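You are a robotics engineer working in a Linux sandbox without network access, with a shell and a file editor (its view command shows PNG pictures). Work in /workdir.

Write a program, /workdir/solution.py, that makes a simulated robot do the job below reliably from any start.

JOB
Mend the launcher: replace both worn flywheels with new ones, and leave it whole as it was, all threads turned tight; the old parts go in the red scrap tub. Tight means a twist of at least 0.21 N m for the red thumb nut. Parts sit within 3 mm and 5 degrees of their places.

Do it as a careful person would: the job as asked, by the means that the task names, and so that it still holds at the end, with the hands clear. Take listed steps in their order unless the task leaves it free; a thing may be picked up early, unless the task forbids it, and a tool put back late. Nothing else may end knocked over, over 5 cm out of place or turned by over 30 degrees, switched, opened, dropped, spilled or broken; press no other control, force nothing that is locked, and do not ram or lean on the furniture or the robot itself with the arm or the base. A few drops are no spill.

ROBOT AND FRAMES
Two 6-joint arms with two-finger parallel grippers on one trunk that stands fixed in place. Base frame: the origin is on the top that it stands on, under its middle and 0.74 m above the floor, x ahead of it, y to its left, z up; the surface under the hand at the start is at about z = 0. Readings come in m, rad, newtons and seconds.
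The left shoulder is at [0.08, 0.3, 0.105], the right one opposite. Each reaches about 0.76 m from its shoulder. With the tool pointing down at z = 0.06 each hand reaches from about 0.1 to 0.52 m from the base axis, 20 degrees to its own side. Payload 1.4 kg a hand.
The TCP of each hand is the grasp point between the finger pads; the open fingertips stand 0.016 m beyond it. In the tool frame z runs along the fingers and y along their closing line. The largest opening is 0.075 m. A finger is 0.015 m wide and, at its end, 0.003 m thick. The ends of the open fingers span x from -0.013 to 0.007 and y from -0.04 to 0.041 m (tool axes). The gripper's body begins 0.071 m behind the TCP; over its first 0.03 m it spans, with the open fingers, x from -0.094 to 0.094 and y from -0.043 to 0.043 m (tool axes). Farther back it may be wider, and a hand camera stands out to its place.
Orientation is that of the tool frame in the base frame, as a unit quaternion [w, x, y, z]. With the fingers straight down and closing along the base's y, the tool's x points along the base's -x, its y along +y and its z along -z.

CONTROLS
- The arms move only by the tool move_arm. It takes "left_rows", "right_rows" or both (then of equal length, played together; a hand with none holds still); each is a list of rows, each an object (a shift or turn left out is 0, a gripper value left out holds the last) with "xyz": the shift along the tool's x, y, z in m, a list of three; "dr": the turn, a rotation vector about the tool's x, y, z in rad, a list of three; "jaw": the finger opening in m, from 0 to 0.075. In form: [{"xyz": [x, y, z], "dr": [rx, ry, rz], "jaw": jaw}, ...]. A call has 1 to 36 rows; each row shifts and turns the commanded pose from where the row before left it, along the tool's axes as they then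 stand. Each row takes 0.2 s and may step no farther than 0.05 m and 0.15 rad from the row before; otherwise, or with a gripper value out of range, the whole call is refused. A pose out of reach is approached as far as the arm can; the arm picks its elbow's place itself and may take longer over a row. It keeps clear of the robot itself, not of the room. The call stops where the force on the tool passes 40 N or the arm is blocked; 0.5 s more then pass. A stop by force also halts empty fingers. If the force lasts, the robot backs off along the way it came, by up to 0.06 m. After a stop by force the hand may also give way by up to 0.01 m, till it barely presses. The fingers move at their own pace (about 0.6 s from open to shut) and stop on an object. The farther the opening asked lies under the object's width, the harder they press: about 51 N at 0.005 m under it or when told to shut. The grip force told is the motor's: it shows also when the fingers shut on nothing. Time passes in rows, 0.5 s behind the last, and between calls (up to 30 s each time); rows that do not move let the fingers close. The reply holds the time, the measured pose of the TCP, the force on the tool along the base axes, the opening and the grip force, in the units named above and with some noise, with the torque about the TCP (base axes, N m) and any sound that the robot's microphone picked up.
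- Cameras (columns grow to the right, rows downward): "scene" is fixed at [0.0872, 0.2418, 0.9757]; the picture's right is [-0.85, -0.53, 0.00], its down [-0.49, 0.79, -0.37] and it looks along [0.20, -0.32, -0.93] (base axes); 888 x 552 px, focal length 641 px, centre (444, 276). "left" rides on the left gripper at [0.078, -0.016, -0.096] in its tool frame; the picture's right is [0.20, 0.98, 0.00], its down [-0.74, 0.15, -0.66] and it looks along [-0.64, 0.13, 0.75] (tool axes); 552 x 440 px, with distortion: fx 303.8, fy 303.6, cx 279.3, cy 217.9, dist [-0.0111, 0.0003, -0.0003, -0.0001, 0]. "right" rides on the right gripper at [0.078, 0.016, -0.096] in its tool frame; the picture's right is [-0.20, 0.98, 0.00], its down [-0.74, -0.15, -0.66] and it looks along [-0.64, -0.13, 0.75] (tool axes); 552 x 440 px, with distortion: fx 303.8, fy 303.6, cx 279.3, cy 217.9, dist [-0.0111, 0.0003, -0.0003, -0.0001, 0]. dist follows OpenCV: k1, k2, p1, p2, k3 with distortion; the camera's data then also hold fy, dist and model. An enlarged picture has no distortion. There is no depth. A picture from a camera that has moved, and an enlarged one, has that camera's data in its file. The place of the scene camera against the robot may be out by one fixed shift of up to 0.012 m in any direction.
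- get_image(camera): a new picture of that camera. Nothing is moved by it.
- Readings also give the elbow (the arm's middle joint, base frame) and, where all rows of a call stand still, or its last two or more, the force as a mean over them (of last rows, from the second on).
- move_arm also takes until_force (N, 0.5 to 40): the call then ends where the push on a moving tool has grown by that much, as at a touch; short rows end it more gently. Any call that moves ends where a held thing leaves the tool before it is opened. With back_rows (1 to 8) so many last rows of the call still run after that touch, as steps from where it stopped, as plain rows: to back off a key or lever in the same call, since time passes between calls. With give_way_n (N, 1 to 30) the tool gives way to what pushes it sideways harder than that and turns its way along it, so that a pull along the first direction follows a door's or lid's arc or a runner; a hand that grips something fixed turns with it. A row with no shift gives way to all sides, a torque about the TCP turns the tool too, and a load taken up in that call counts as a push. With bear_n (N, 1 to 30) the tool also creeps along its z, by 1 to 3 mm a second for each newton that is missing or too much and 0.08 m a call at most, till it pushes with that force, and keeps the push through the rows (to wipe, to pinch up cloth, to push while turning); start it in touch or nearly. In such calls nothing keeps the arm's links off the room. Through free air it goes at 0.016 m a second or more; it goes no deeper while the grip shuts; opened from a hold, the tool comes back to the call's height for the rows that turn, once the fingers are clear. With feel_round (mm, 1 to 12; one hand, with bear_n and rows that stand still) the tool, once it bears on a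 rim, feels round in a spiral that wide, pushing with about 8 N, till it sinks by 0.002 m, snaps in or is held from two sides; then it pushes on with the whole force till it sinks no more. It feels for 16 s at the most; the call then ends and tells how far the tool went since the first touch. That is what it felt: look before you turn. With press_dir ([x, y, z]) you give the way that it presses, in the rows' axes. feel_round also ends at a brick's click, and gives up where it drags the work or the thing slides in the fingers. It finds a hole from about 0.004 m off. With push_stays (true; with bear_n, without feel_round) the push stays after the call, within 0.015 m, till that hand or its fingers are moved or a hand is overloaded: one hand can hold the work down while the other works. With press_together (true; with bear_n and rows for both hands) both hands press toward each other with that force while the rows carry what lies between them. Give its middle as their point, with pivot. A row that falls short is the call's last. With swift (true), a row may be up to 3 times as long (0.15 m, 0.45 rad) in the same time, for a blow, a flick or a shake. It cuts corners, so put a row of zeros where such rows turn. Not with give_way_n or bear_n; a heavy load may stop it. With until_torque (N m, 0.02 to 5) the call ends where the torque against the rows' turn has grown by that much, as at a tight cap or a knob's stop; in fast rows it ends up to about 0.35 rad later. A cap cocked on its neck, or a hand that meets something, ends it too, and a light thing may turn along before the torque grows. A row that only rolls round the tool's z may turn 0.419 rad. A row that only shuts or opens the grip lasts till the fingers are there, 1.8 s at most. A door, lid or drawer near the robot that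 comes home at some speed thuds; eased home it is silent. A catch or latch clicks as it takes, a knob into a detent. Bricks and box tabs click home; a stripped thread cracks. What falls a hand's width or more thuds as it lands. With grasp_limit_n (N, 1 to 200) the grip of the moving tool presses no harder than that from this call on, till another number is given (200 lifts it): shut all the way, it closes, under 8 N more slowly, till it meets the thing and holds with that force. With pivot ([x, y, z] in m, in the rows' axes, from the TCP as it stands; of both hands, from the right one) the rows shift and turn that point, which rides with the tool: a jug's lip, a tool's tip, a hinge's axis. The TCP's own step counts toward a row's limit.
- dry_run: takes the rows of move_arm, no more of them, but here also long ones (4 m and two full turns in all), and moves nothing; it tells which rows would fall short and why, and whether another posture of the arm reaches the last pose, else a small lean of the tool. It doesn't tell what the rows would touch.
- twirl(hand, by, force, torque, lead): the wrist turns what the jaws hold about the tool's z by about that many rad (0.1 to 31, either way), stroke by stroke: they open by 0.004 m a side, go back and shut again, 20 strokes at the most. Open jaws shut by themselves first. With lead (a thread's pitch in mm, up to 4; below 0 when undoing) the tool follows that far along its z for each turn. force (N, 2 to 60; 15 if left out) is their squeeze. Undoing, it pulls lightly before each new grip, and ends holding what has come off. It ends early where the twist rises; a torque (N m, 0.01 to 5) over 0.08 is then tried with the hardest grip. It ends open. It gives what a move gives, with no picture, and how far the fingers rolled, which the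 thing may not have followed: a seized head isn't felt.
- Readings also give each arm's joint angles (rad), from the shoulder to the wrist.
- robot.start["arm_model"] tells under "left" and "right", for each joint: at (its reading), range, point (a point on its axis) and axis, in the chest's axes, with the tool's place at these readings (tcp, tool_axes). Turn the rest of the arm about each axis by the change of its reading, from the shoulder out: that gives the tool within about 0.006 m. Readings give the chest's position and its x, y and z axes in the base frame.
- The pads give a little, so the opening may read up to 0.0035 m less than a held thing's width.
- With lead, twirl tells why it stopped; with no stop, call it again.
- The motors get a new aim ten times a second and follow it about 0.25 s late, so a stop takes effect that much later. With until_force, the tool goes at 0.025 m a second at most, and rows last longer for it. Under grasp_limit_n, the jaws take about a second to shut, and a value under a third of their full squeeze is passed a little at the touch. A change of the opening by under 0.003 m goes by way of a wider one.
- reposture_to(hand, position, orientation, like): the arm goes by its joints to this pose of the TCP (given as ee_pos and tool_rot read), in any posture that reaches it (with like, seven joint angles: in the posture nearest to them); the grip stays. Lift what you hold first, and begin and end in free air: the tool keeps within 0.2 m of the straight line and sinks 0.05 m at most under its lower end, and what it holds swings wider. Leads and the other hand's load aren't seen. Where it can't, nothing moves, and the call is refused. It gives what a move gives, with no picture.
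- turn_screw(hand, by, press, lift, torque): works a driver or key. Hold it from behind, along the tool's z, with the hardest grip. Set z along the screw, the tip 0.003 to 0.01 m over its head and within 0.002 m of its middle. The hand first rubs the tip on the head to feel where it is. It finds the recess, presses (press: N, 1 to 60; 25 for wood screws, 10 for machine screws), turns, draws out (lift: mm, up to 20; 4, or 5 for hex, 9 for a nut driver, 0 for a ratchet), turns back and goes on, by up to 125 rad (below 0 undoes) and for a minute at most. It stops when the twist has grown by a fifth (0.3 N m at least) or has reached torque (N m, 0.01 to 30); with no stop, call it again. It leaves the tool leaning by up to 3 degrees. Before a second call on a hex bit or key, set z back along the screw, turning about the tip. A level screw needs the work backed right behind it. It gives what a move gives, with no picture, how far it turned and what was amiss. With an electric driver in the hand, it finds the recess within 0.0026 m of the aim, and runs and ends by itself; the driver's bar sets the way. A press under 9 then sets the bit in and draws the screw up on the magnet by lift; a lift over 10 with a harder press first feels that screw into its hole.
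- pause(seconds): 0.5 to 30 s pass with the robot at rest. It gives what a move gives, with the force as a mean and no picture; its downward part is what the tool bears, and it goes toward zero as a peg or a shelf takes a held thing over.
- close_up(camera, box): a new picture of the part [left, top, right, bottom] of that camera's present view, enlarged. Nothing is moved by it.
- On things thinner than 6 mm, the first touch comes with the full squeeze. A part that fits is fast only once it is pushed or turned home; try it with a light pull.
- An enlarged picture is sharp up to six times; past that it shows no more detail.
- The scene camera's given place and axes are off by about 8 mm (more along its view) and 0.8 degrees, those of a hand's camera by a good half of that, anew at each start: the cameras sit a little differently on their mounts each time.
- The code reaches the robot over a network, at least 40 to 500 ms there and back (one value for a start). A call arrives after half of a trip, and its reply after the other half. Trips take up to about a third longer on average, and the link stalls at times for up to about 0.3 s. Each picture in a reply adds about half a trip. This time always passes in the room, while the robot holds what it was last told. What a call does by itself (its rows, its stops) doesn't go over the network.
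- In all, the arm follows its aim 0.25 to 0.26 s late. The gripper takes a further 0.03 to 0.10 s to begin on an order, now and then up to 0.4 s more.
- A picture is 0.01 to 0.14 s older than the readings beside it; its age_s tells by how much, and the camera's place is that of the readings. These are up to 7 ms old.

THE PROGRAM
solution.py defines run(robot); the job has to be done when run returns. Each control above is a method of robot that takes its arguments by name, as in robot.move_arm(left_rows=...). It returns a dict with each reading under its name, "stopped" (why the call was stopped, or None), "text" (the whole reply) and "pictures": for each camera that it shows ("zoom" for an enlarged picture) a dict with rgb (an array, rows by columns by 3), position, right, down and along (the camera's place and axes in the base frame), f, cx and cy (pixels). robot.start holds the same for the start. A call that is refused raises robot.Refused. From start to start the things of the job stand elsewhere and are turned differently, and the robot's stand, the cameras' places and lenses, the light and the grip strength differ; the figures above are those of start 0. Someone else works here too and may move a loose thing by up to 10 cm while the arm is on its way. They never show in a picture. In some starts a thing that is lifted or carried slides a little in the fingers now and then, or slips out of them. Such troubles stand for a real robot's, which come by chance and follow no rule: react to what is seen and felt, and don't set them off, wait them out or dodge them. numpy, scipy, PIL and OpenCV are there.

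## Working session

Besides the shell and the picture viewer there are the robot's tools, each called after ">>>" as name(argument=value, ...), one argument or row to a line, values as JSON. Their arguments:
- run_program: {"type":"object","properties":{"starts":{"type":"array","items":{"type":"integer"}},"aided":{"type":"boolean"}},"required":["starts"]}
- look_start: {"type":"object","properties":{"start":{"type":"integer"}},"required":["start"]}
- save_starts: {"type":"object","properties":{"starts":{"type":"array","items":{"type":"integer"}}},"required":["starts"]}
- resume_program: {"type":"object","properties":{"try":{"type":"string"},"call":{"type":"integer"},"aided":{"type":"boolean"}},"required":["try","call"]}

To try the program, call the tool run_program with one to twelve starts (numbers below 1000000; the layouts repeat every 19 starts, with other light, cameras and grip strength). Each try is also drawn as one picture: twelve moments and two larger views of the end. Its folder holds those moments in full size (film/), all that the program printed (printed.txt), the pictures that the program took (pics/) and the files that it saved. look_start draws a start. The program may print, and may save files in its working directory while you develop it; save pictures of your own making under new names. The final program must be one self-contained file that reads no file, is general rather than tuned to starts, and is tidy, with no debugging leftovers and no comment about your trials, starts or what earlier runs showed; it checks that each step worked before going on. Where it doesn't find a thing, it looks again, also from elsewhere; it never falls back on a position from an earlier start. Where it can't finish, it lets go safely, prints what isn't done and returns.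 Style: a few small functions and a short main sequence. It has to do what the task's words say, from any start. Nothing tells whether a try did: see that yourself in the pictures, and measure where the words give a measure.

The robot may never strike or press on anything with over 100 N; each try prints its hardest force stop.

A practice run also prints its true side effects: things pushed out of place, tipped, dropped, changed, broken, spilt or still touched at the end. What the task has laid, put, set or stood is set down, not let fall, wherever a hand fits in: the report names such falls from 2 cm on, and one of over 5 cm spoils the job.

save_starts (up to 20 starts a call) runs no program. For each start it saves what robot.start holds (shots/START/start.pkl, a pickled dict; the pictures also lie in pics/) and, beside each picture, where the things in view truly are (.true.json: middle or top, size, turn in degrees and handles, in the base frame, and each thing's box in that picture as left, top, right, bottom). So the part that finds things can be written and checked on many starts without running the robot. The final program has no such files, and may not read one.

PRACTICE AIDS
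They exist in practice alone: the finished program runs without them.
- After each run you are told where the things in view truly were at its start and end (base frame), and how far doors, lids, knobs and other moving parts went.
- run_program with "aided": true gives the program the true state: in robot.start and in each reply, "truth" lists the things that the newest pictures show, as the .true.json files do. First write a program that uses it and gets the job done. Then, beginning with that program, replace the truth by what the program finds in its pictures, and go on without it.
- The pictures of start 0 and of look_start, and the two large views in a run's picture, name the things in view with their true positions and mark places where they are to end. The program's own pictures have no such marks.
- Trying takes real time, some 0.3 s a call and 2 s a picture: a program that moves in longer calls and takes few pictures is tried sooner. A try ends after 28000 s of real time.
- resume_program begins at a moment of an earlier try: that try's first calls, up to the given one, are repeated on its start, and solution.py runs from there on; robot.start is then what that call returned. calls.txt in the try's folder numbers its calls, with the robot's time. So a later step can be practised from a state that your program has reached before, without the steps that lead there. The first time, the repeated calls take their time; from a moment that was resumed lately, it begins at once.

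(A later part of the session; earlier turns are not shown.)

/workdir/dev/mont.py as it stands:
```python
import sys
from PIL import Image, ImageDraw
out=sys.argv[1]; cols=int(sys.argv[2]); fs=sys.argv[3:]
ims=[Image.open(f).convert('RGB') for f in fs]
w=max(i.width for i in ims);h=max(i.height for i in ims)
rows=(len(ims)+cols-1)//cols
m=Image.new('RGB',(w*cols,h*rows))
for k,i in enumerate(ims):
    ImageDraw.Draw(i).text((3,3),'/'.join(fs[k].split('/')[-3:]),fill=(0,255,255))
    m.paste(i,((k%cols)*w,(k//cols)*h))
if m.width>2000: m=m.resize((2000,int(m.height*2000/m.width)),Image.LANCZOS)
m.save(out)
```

```bash
cd /workdir; wc -l src/*; grep -v '^\[[0-9 ]*\]       [lr] ' runs/019_start0/notes.txt | cut -c1-170 | grep -v 'done' | sed -n '14,150p'
```

```text
  145 src/a_geometry.py
   85 src/b_things.py
  195 src/c_vision.py
  142 src/d_hand.py
  199 src/e_bench.py
   97 src/f_plan.py
  113 src/g_moves.py
  173 src/h_handling.py
   89 src/i_job.py
 1238 total
[49 93]   calibrate
[52 103]     locate launcher r52 179/214,179/214,180/213 sd=0.6 at [213.81  93.41   1.14] yaw 82.2 d=[-0.81  5.29  1.64] e=[-4.1  -1.05 -0.49] [ 0.09 -0.34  0.01]
[54 106]     locate launcher r54 251/261,251/261,251/261 sd=0.4 at [213.71  92.03  -0.25] yaw 82.1 d=[-1.23  0.92 -0.71] e=[-0.59  0.36  0.78] [-0.46  0.14  0.17]
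[56 109]     locate launcher r56 234/253,235/254,237/253 sd=0.4 at [214.12  92.82   0.54] yaw 82.0 d=[-0.78  1.66  0.73] e=[-0.38  1.11 -0.47] [-0.28  0.43  0.26]
[57 114]     locate scrap tub r41 80/121,80/121 sd=1.3 at [ 333.05 -247.83   -1.29] yaw 0.2 d=[ 1.05  0.17 -1.29]
[57 114]     locate new flywheel r37 80/85,80/85 sd=1.1 at [ 404.56 -102.58   -0.42] yaw 1.0 d=[ 0.56  1.42 -0.42]
[57 114]     locate new flywheel l17 64/65,64/65 sd=1.5 at [414.32   3.28  -0.49] yaw -0.1 d=[ 2.32 -0.72 -0.49]
[57 114] MOVE thumb nut -> None  real 129
[57 114]   plan thumb nut at [199.4  -16.39 108.34] right tilt 0.1 relay False
[57 114]   pick
[60 126]     locate launcher r60 245/254,245/254,245/254 sd=0.4 at [214.12  92.73   0.3 ] yaw 82.2 d=[-0.83  1.31  0.32] e=[-0.91  0.74 -0.17] [-0.16  0.02 -0.03]
[60 126]     off_seat thumb nut 41/45,41/45,41/45 -0.3
[63 130]   unscrew
[92 219]   set_down
[94 226]     load thumb nut 31/34 shift [-0.88  0.13  0.81] turn [-0.12  0.21  0.  ]
[97 229]   let_go
[101 233]     locate thumb nut r101 40/43,40/43 sd=1.2 at [ 194.88 -126.03   -0.39] yaw -15.9 d=[-0.12 -1.03 -0.39]
[101 233] MOVE thumb nut -> None  real 264
[101 233]   plan thumb nut at [229.27 201.61 108.37] left tilt 0.3 relay False
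[102 237]   pick
[105 242]     locate launcher l105 179/241,179/241,182/240 sd=0.8 at [214.35  91.51  -0.01] yaw 82.1 d=[-0.45 -0.11 -0.01] e=[-0.07 -0.48 -0.16] [-0.04  0.05  0.13]
[105 242]     off_seat thumb nut 40/45,40/45,40/45 -0.2
[110 248]   unscrew
[155 388]   set_down
[157 396]     load thumb nut 26/30 shift [-2.07 -0.   -2.49] turn [ 0.   -2.09  0.  ]
[160 399]   let_go
[164 403]     locate thumb nut l164 42/44,42/44 sd=1.2 at [219.42 302.57   0.14] yaw -97.5 d=[-0.58  2.57  0.14]
[164 403] MOVE guard -> None  real 449
[164 403]   plan guard at [214.36  91.37  99.99] right tilt 0.3 relay False
[165 411]   pick
[168 417]     locate launcher r168 160/160,157/157,157/157 sd=1.2 at [213.46  94.36   0.75] yaw 82.4 d=[-1.88  2.94  1.33] e=[-2.11  2.21 -0.7 ] [-0.1  -0.29 -0.28]
[170 420]     locate launcher r170 154/156,153/156,154/156 sd=1.0 at [213.55  94.22   0.53] yaw 82.3 d=[0.1  0.96 1.07] e=[-0.18  0.52 -1.25] [ 0.19 -0.35  0.04]
[170 420]     off_seat guard 102/107,102/107,102/107 -0.0
[176 428]   set_down
[178 431]     load guard 138/148 shift [ 0.53  0.44 -0.01] turn [-0.23 -0.37  0.04]
[182 435]   let_go
[186 439]     locate guard r186 129/129,129/129 sd=1.9 at [320.98 -23.79  -0.89] yaw 75.3 d=[ 0.98  1.21 -0.89]
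[186 439] MOVE worn flywheel -> scrap tub  real 488
[186 439]   plan worn flywheel at [206.55  43.42  59.29] right tilt 0.1 relay False
[186 439]   pick
[189 443]     locate launcher r189 86/86,71/97,87/87 sd=0.6 at [214.14  93.95   0.72] yaw 82.3 d=[0.72 0.5  0.95] e=[-0.5  -0.33 -0.8 ] [ 0.04 -0.13  0.07]
[189 443]     off_seat worn flywheel 60/126,26/131,18/135 None
[194 450]       reply None heard: pop
[194 450]   set_down
[196 454]     load worn flywheel 78/123 shift [-1.23  0.04  0.55] turn [ 0.08 -2.93  0.01]
[196 454]     locate scrap tub r196 132/145,61/148 sd=0.6 at [ 333.52 -245.07   -3.3 ] yaw 0.1 d=[ 0.47  2.76 -2.02]
[199 457]   let_go
[203 462]     locate worn flywheel r203 58/121 sd=None at [ 300.52 -245.12    0.7 ] yaw 53.0 d=[ 0.  0. -0.]
[205 463]     locate worn flywheel r205 37/123 sd=None at [ 300.52 -245.12    0.7 ] yaw 53.0 d=[0. 0. 0.]
[207 465]     locate worn flywheel r207 44/126 sd=None at [ 300.52 -245.12    0.7 ] yaw 53.0 d=[ 0. -0.  0.]
[209 467]     locate worn flywheel r209 45/108,16/111 sd=None at [ 300.52 -245.12    0.7 ] yaw 53.0 d=[ 0. -0. -0.]
[211 469]     locate worn flywheel r211 32/85 sd=None at [ 300.52 -245.12    0.7 ] yaw 53.0 d=[-0.  0.  0.]
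[211 469] !! Trying again: the worn flywheel is not where it was.
[211 469]   make_safe
[213 471]   survey
[254 532]   survey
[294 588]   survey
[334 646]     locate worn flywheel r321 61/87,61/87 sd=1.5 at [ 296.1  -248.59   -0.33] yaw -1.0 d=[ 4.1  -0.59 -0.33]
[334 646]   plan worn flywheel at [ 296.1  -248.59   -0.33] right tilt 0.1 relay False
[334 646]   pick
[337 652]     locate worn flywheel r337 65/126 sd=0.5 at [ 298.79 -246.29    0.24] yaw -0.6 d=[2.7  2.3  0.57]
[342 658]   set_down
[344 661]     load worn flywheel 76/121 shift [-2.05 -0.08 -0.83] turn [ 0.18 -0.76  0.  ]
[344 661]     locate scrap tub r344 88/156,58/158 sd=0.9 at [ 333.51 -246.12   -4.28] yaw -0.2 d=[-0.01 -1.04 -0.97]
[347 664]   let_go
[351 669]     locate worn flywheel r351 74/120,77/120 sd=0.5 at [ 300.37 -246.58    0.25] yaw 1.2 d=[-0.14 -0.59  0.53]
[351 669] MOVE worn flywheel -> scrap tub  real 756
[351 669]   plan worn flywheel at [220.9  144.39  59.81] right tilt 0.2 relay False
[351 669]   pick
[354 674]     locate launcher r354 121/139,121/139,119/138 sd=0.4 at [212.51  95.25   0.03] yaw 82.5 d=[-0.74  1.8   0.21] e=[ 1.51 -0.68 -0.45] [-0.52  0.25 -0.33]
[354 674]     off_seat worn flywheel 76/120,76/120,15/140 -1.2
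[360 682]       reply None heard: pop
[360 682]   set_down
[362 687]     load worn flywheel 80/127 shift [-2.4   0.19  0.53] turn [-0.13  0.07  0.  ]
[362 687]     locate scrap tub r362 132/171,130/171 sd=0.5 at [ 333.04 -244.47   -4.84] yaw 0.4 d=[-0.47  1.65 -0.57]
[365 690]   let_go
[369 695]     locate worn flywheel r369 67/112,69/112 sd=0.5 at [ 366.22 -244.51   -0.18] yaw -178.0 d=[ 0.18 -0.26  0.66]
[369 695] MOVE new flywheel -> launcher  real 784
[369 695]   plan new flywheel at [ 404.56 -102.58   -0.42] right tilt 0.0 relay False
[369 695]   pick
[372 698]     locate new flywheel r372 101/124,79/124 sd=0.8 at [ 405.   -103.13   -1.56] yaw 5.0 d=[ 0.44 -0.55 -1.14]
[378 705] !! Trying again: the new flywheel did not come along.
[378 705]   make_safe
[378 705]   set_down
[380 713]     load new flywheel 91/126 shift [-1.46 -0.04  2.42] turn [ 0.07 -1.18  0.01]
[383 716]   let_go
[387 720]     locate new flywheel r387 93/117,90/117 sd=0.5 at [ 194.89 -202.14   -2.1 ] yaw 129.6 d=[-0.11 -2.14 -2.1 ]
[387 720]   plan new flywheel at [ 194.89 -202.14   -2.1 ] right tilt 0.0 relay False
[387 720]   pick
[390 722]     locate new flywheel r390 94/123,95/123 sd=0.4 at [ 195.3  -201.66   -1.85] yaw -177.8 d=[0.42 0.48 0.25]
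[395 729]   mount
[395 729]   slide_on
[397 733]     load new flywheel 90/126 shift [-1.27 -0.04  0.42] turn [-0.02 -0.56 -0.01]
[397 733]     locate launcher r397 103/104,103/104,103/104 sd=0.4 at [215.18  93.78   0.29] yaw 82.6 d=[ 2.77 -0.42  0.38] e=[ 2.07 -1.79 -0.28] [ 0.14 -0.04 -0.11]
[403 740]       reply None heard: snap
[403 740]   let_go
[407 744]     locate launcher r407 215/245,216/245,206/245 sd=0.3 at [213.74  93.3   -0.05] yaw 82.7 d=[-0.84 -0.18 -0.12] e=[0.45 0.44 0.26] [-0.12 -0.3  -0.09]
[407 744]     off_seat new flywheel 95/120,95/120,95/120 -1.5
[407 744] MOVE new flywheel -> launcher  real 838
[407 744]   plan new flywheel at [414.32   3.28  -0.49] left tilt 0.0 relay False
[409 755]   pick
[412 764]     locate new flywheel l412 90/118,90/118 sd=0.5 at [414.02   5.75  -0.29] yaw 0.7 d=[-0.29  2.47  0.2 ]
[421 775]   mount
[421 775]   slide_on
[423 779]     load new flywheel 86/124 shift [ 0.38 -0.05 -1.33] turn [ 0.   -2.91 -0.  ]
[423 779]     locate launcher l423 108/122,108/122,108/122 sd=0.4 at [213.62  91.93   0.26] yaw 82.5 d=[-0.52 -1.39  0.27] e=[-0.96 -0.24 -0.07] [ 0.24 -0.11  0.11]
[433 790]       reply None heard: snap
[433 790]   let_go
[437 795]     locate launcher l437 238/283,238/283,238/283 sd=0.3 at [213.97  92.99  -0.15] yaw 82.6 d=[-0.01  0.2  -0.19] e=[ 0.87 -0.2   0.42] [-0.1  -0.3  -0.01]
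[437 795]     off_seat new flywheel 93/119,91/119,93/119 -0.8
[437 795] MOVE guard -> launcher  real 885
[437 795]   plan guard at [320.98 -23.79  -0.89] left tilt 0.1 relay False
[437 795]   pick
[440 800]     locate guard l440 136/151,135/151 sd=1.7 at [319.69 -27.32   1.15] yaw 75.2 d=[-1.28 -3.53  2.05]
[446 807] !! Trying again: the guard did not come along.
[446 807]   make_safe
[446 807]   set_down
[448 809]     load guard 127/154 shift [ 0.42 -0.24 -1.77] turn [ 0.24 -0.63  0.07]
[452 813]   let_go
[456 817]     locate guard l456 124/144,124/144 sd=1.6 at [318.91 -26.23   1.15] yaw 75.1 d=[-1.09 -1.23  1.15]
[456 817]   plan guard at [318.91 -26.23   1.15] left tilt 0.1 relay False
[456 817]   pick
[459 820]     locate guard l459 136/150,137/150 sd=1.7 at [318.86 -27.38   2.14] yaw 75.1 d=[-0.04 -1.15  0.99]
[464 826] !! Trying again: the guard did not come along.
[464 826]   make_safe
[464 826]   set_down
[466 828]     load guard 127/153 shift [ 2.72 -0.29  0.33] turn [ 0.17 -0.28 -0.02]
[470 832]   let_go
[474 836]     locate guard l474 126/145,125/144 sd=1.6 at [320.24 -26.77   1.42] yaw 74.9 d=[ 0.24 -1.77  1.42]
[474 836]   plan guard at [320.24 -26.77   1.42] left tilt 0.1 relay False
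[474 836]   pick
[477 839]     locate guard l477 134/147,131/147 sd=1.6 at [319.93 -26.88   1.44] yaw 74.9 d=[-0.31 -0.11  0.02]
[482 845] !! Trying again: the guard did not come along.
[482 845]   make_safe
[482 845]   set_down
[483 848]       reply stopped in row 2 (left hand): the held thing left the tool; the commanded pose is now the measured one stopped in row 2 (left hand): the held thing 
[485 850]   plan guard at [319.63 -27.04   0.  ] left tilt 0.1 relay False
```

```bash
cd /workdir && awk -F'[][ ]' '{c=$2} (c>=63&&c<=70)||(c>=88&&c<=100)||(c>=373&&c<=379)||(c>=398&&c<=404)||(c>=424&&c<=434)||(c>=441&&c<=447)' runs/019_start0/notes.txt | grep '^\[[0-9 ]*\]       [lr] ' | cut -c1-150; cd runs/019_start0; python3 ../../dev/mont.py /tmp/a.png 3 fit_0189_launcher.jpg fit_0196_scrap.jpg fit_0196_held.jpg fit_0203_worn_no.jpg fit_0372_new.jpg fit_0397_held.jpg fit_0397_launcher.jpg fit_0448_held.jpg fit_0157_held.jpg
```

```text
[63 130]       r 3 at [199.  -17.7 128.7] miss [0.  0.4 0.5] [-0.1  0.2 -0. ] f [1.8 5.3 1.9] m 0.01 w 47.9 g 0.0
[64 133]       r 6 at [200.1 -16.9 128.9] miss [0.2 0.  0.6] [0.3 0.1 0.9] f [-0.4 -2.3 -1.6] m -0.02 w 28.6 g 29.6
[65 136]       r 11 at [196.7 -14.1 129.5] miss [ 1.8 -1.9  0. ] [-0.4 -0.1 -0.2] f [1.  2.8 1. ] m 0.03 w 42.6 g 0.1
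[66 139]       r 11 at [200.6 -17.2 130.1] miss [-0.3  0.3 -0.1] [-0.1  0.3  1. ] f [-1.  -3.8 -0.4] m -0.06 w 28.6 g 30.5
[67 142]       r 11 at [196.8 -14.2 129.2] miss [ 1.7 -1.8  0.9] [-0.3  0.  -0.5] f [-0.6 -0.7 -0.1] m 0.03 w 41.7 g 0.0
[68 146]       r 11 at [201.4 -17.9 129.3] miss [-1.1  1.   1.4] [0.5 0.4 1.2] f [-1.9 -1.3 -1.7] m -0.08 w 29.1 g 30.5
[69 149]       r 11 at [196.8 -14.7 130.8] miss [ 1.7 -1.3 -0.1] [-0.3 -0.1 -0.1] f [1.6 2.3 2.9] m 0.06 w 42.0 g 0.0
[70 152]       r 11 at [200.7 -17.6 131. ] miss [-0.4  0.7  0.3] [0.1 0.1 1.1] f [-1.1 -2.2 -0.2] m -0.07 w 28.6 g 29.7
[88 210]       r 11 at [200.5 -17.8 136.7] miss [-0.2  0.9 -0. ] [-0.3 -0.   1. ] f [-0.2  0.6  0.6] m -0.09 w 28.8 g 29.8
[89 214]       r 11 at [196.2 -17.1 136.1] miss [2.3 1.1 0.6] [-0.3  0.1 -0.5] f [2.3 3.3 1.9] m 0.05 w 42.0 g 0.1
[90 217]       r 11 at [200.9 -17.5 136.7] miss [-0.6  0.6  0. ] [-0.7  0.2  0.8] f [1.8 4.4 2.6] m -0.04 w 28.3 g 30.1
[91 218]       r 1 at [200.3 -18.8 141.8] miss [-0.   1.9  1.8] [-0.4  0.2  0.6] f [1.1 4.  0.7] m -0.02 w 28.3 g 29.9
[92 219]       r 1 at [199.9 -20.9 153.9] miss [0.4 4.1 1.3] [-0.2  0.1  0.5] f [-0.5 -1.6 -2.3] m 0.01 w 28.3 g 30.3
[93 226]       r 29 at [ 193.4 -121.6   83.1] miss [ 0.7 -3.1 -2.1] [-0.4  0.  -0.6] f [2.3 0.9 1.1] m 0.05 w 28.3 g 29.6
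[95 227]       r 3 at [ 192.1 -124.9   37.2] miss [ 0.9  0.4 -0.5] [-0.1  0.1 -0.1] f [-0.3 -0.5  1.5] m 0.05 w 28.3 g 29.4
[96 228]       r 1 at [ 192.6 -126.    30.3] miss [ 0.4  1.5 -0.6] [-0.  -0.1  0.1] f [-0.1  0.8  0.4] m -0.05 w 28.3 g 29.9
[97 229]       r 1 at [ 192.4 -125.8   20.7] miss [ 0.7  1.3 -2. ] [-0.  -0.1 -0. ] f [-0.5 -0.7  4. ] m -0.03 w 28.3 g 29.6
[98 230]       r 2 at [ 192.5 -126.    20.6] miss [0.5 1.5 1. ] [ 0.2  0.  -0. ] f [-0.8 -0.4  0.1] m 0.02 w 39.2 g 0.1
[99 232]       r 3 at [ 191.1 -126.2   57. ] miss [1.9 1.7 4.7] [ 0.5 -0.1 -0. ] f [ 0.4 -0.2 -1. ] m 0.01 w 75.0 g 0.1
[100 233]       r 2 at [ 193.3 -124.    81.6] miss [-0.3 -0.5  0. ] [ 0.4  0.  -0. ] f [ 0.2 -0.5 -2.7] m 0.09 w 75.0 g 0.2
[373 699]       r 1 at [ 402.5 -100.4   67.1] miss [0. 0. 0.] [0. 0. 0.] f [-1.5 -1.   0.3] m 0.01 w 69.7 g 0.0
[374 700]       r 3 at [ 405.1 -102.3   43.4] miss [-0.2 -0.9 -3. ] [-0.   0.2 -0.1] f [0.  0.5 0.4] m 0.0 w 69.7 g 0.1
[375 701]       r 3 at [ 405.7 -104.    17.7] miss [-0.7  0.9  0.7] [0.1 0.1 0.2] f [-0.7  0.5  0.7] m -0.03 w 69.7 g 0.1
[376 703]       r 3 at [ 404.9 -103.6   18. ] miss [0.1 0.5 0.4] [ 0.1 -0.   0.1] f [0.3 0.  2.3] m 0.02 w 69.7 g 0.1
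[377 704]       r 1 at [ 404.7 -104.3   17.2] miss [0. 0. 0.] [0. 0. 0.] f [1.4 0.9 1.4] m -0.03 w 50.7 g 51.1
[378 705]       r 1 at [ 403.3 -105.4   39.1] miss [1.7 2.3 9.3] [ 0.3 -0.8  0.1] f [-1.   0.4 -2. ] m -0.02 w 50.7 g 51.2
[379 713]       r 35 at [ 196. -199.   83.] miss [-1. -1. -3.] [-0.4  0.5  0.1] f [0.5 0.5 2.5] m 0.0 w 50.7 g 50.9
[398 735]       r 3 at [207.2  43.1 114.9] miss [ 1.8 -0.9  1.7] [ 0.5 -0.1 -0.1] f [1.6 6.  1.3] m 0.04 w 50.7 g 50.8
[399 736]       r 3 at [210.4  42.8 113.1] miss [-1.3 -0.6  3.5] [ 0.3 -0.1  0. ] f [1.2 2.6 0.3] m 0.02 w 50.7 g 51.0
[400 737]       r 3 at [209.5  42.2 117.3] miss [-0.4 -0.  -0.6] [ 0.3 -0.1 -0.1] f [0.3 2.4 0.5] m 0.0 w 50.7 g 51.3
[401 738]       r 1 at [208.8  42.8 109.1] miss [ 0.2 -0.6 -2.4] [-0.1 -0.2 -0.2] f [0.6 4.2 4.5] m 0.02 w 50.7 g 51.1
[402 739]       r 1 at [208.5  42.1 104. ] miss [  0.6   0.1 -16.4] [-1.8  0.4 -0.2] f [-0.8  1.9  2.2] m 0.03 w 50.7 g 50.8
[403 740]       r 1 at [208.1  42.6  76.7] miss [ 0.9 -0.4 -4.1] [-0.6 -0.2 -0.1] f [ 0.1  0.9 -0.3] m 0.04 w 50.7 g 51.1
[404 741]       r 2 at [209.   41.3  80.8] miss [ 0.1  0.9 -1.2] [-0.3 -0.2  0.2] f [-1.6 -0.2 -0.7] m -0.02 w 60.8 g 0.0
[424 781]       l 3 at [219.7 140.8 115. ] miss [ 1.1  0.6 -0.3] [ 0.3  0.1 -0.1] f [0.1 0.3 0.3] m -0.02 w 51.0 g 51.1
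[425 782]       l 3 at [219.6 142.  114.2] miss [ 1.3 -0.6  0.5] [ 0.2 -0.1 -0.2] f [0.8 0.1 1. ] m -0.04 w 51.0 g 50.7
[426 784]       l 3 at [221.  141.8 115.5] miss [-0.2 -0.4 -0.7] [ 0.2 -0.1 -0.1] f [-0.5 -1.  -0.8] m 0.03 w 51.0 g 50.9
[427 785]       l 3 at [221.7 140.8 114.6] miss [-0.8  0.6  0.2] [-0.1 -0.  -0.1] f [ 0.5 -0.1  0.7] m 0.0 w 50.7 g 51.2
[428 786]       l 3 at [221.1 141.7 113.5] miss [-0.2 -0.3  1.2] [-0.3 -0.1 -0. ] f [ 0.4 -1.   1.1] m 0.02 w 50.7 g 51.3
[429 787]       l 1 at [221.  141.8 104.1] miss [-0.1 -0.4  0.6] [-0.3 -0.  -0. ] f [0.4 0.3 0.7] m -0.02 w 50.7 g 51.0
[430 788]       l 1 at [221.2 141.7  92.5] miss [-0.3 -0.3 -6.8] [ 0.2  0.4 -0.1] f [ 0.5 -1.3  4.7] m 0.0 w 50.7 g 50.9
[431 789]       l 1 at [221.2 141.4  88.6] miss [ -0.4  -0.1 -17.9] [ 0.7  0.9 -0.1] f [ 2.  -1.5 14.1] m -0.04 w 50.7 g 50.7
[432 790]       l 1 at [221.2 141.9  79.3] miss [ -0.4  -0.5 -14.6] [ 0.8  0.9 -0.1] f [ 0.5 -0.3  4.5] m -0.03 w 50.7 g 51.4
[433 790]       l 1 at [220.9 141.2  76.8] miss [ -0.1   0.2 -19.1] [ 0.7  0.9 -0. ] f [ 1.2 -1.3 13.9] m 0.02 w 50.7 g 50.9
[434 792]       l 2 at [218.2 144.3  77.3] miss [ 2.6 -2.9  0.5] [-0.3 -0.1  0.1] f [-2.4  2.8 -0.8] m 0.01 w 60.8 g 0.1
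[441 801]       l 1 at [320.3 -23.8  66.2] miss [0. 0. 0.] [0. 0. 0.] f [0.6 0.1 0.6] m 0.01 w 69.7 g 0.0
[442 802]       l 3 at [320.6 -26.4  39.7] miss [-0.6  0.3  0.9] [ 0.2 -0.3 -0. ] f [ 1.2 -1.   0.7] m 0.03 w 69.7 g 0.1
[443 804]       l 3 at [319.6 -25.3  20.5] miss [ 0.4 -0.8 -2. ] [ 0.1  0.2 -0.1] f [ 0.5 -0.3  0.1] m 0.01 w 69.7 g 0.0
[444 805]       l 3 at [319.3 -26.1  17.5] miss [ 0.7 -0.   1.1] [0.1 0.1 0.2] f [-3.3  5.1  0.2] m -0.08 w 69.7 g 0.0
[445 806]       l 1 at [320.1 -26.1  17. ] miss [0. 0. 0.] [0. 0. 0.] f [-1.3  2.4 -0.1] m -0.01 w 51.2 g 51.2
[446 807]       l 1 at [318.6 -22.8  36.7] miss [ 1.4 -3.3 11.9] [-1.2 -0.8 -0. ] f [-0.4 -0.4 -3.4] m 0.0 w 51.2 g 51.0
[447 809]       l 3 at [320.5 -24.1  78.2] miss [-0.2  0.3 -0.7] [-0.2 -0.2  0.1] f [-0.6  1.3 -2.6] m 0.04 w 51.2 g 51.2
```

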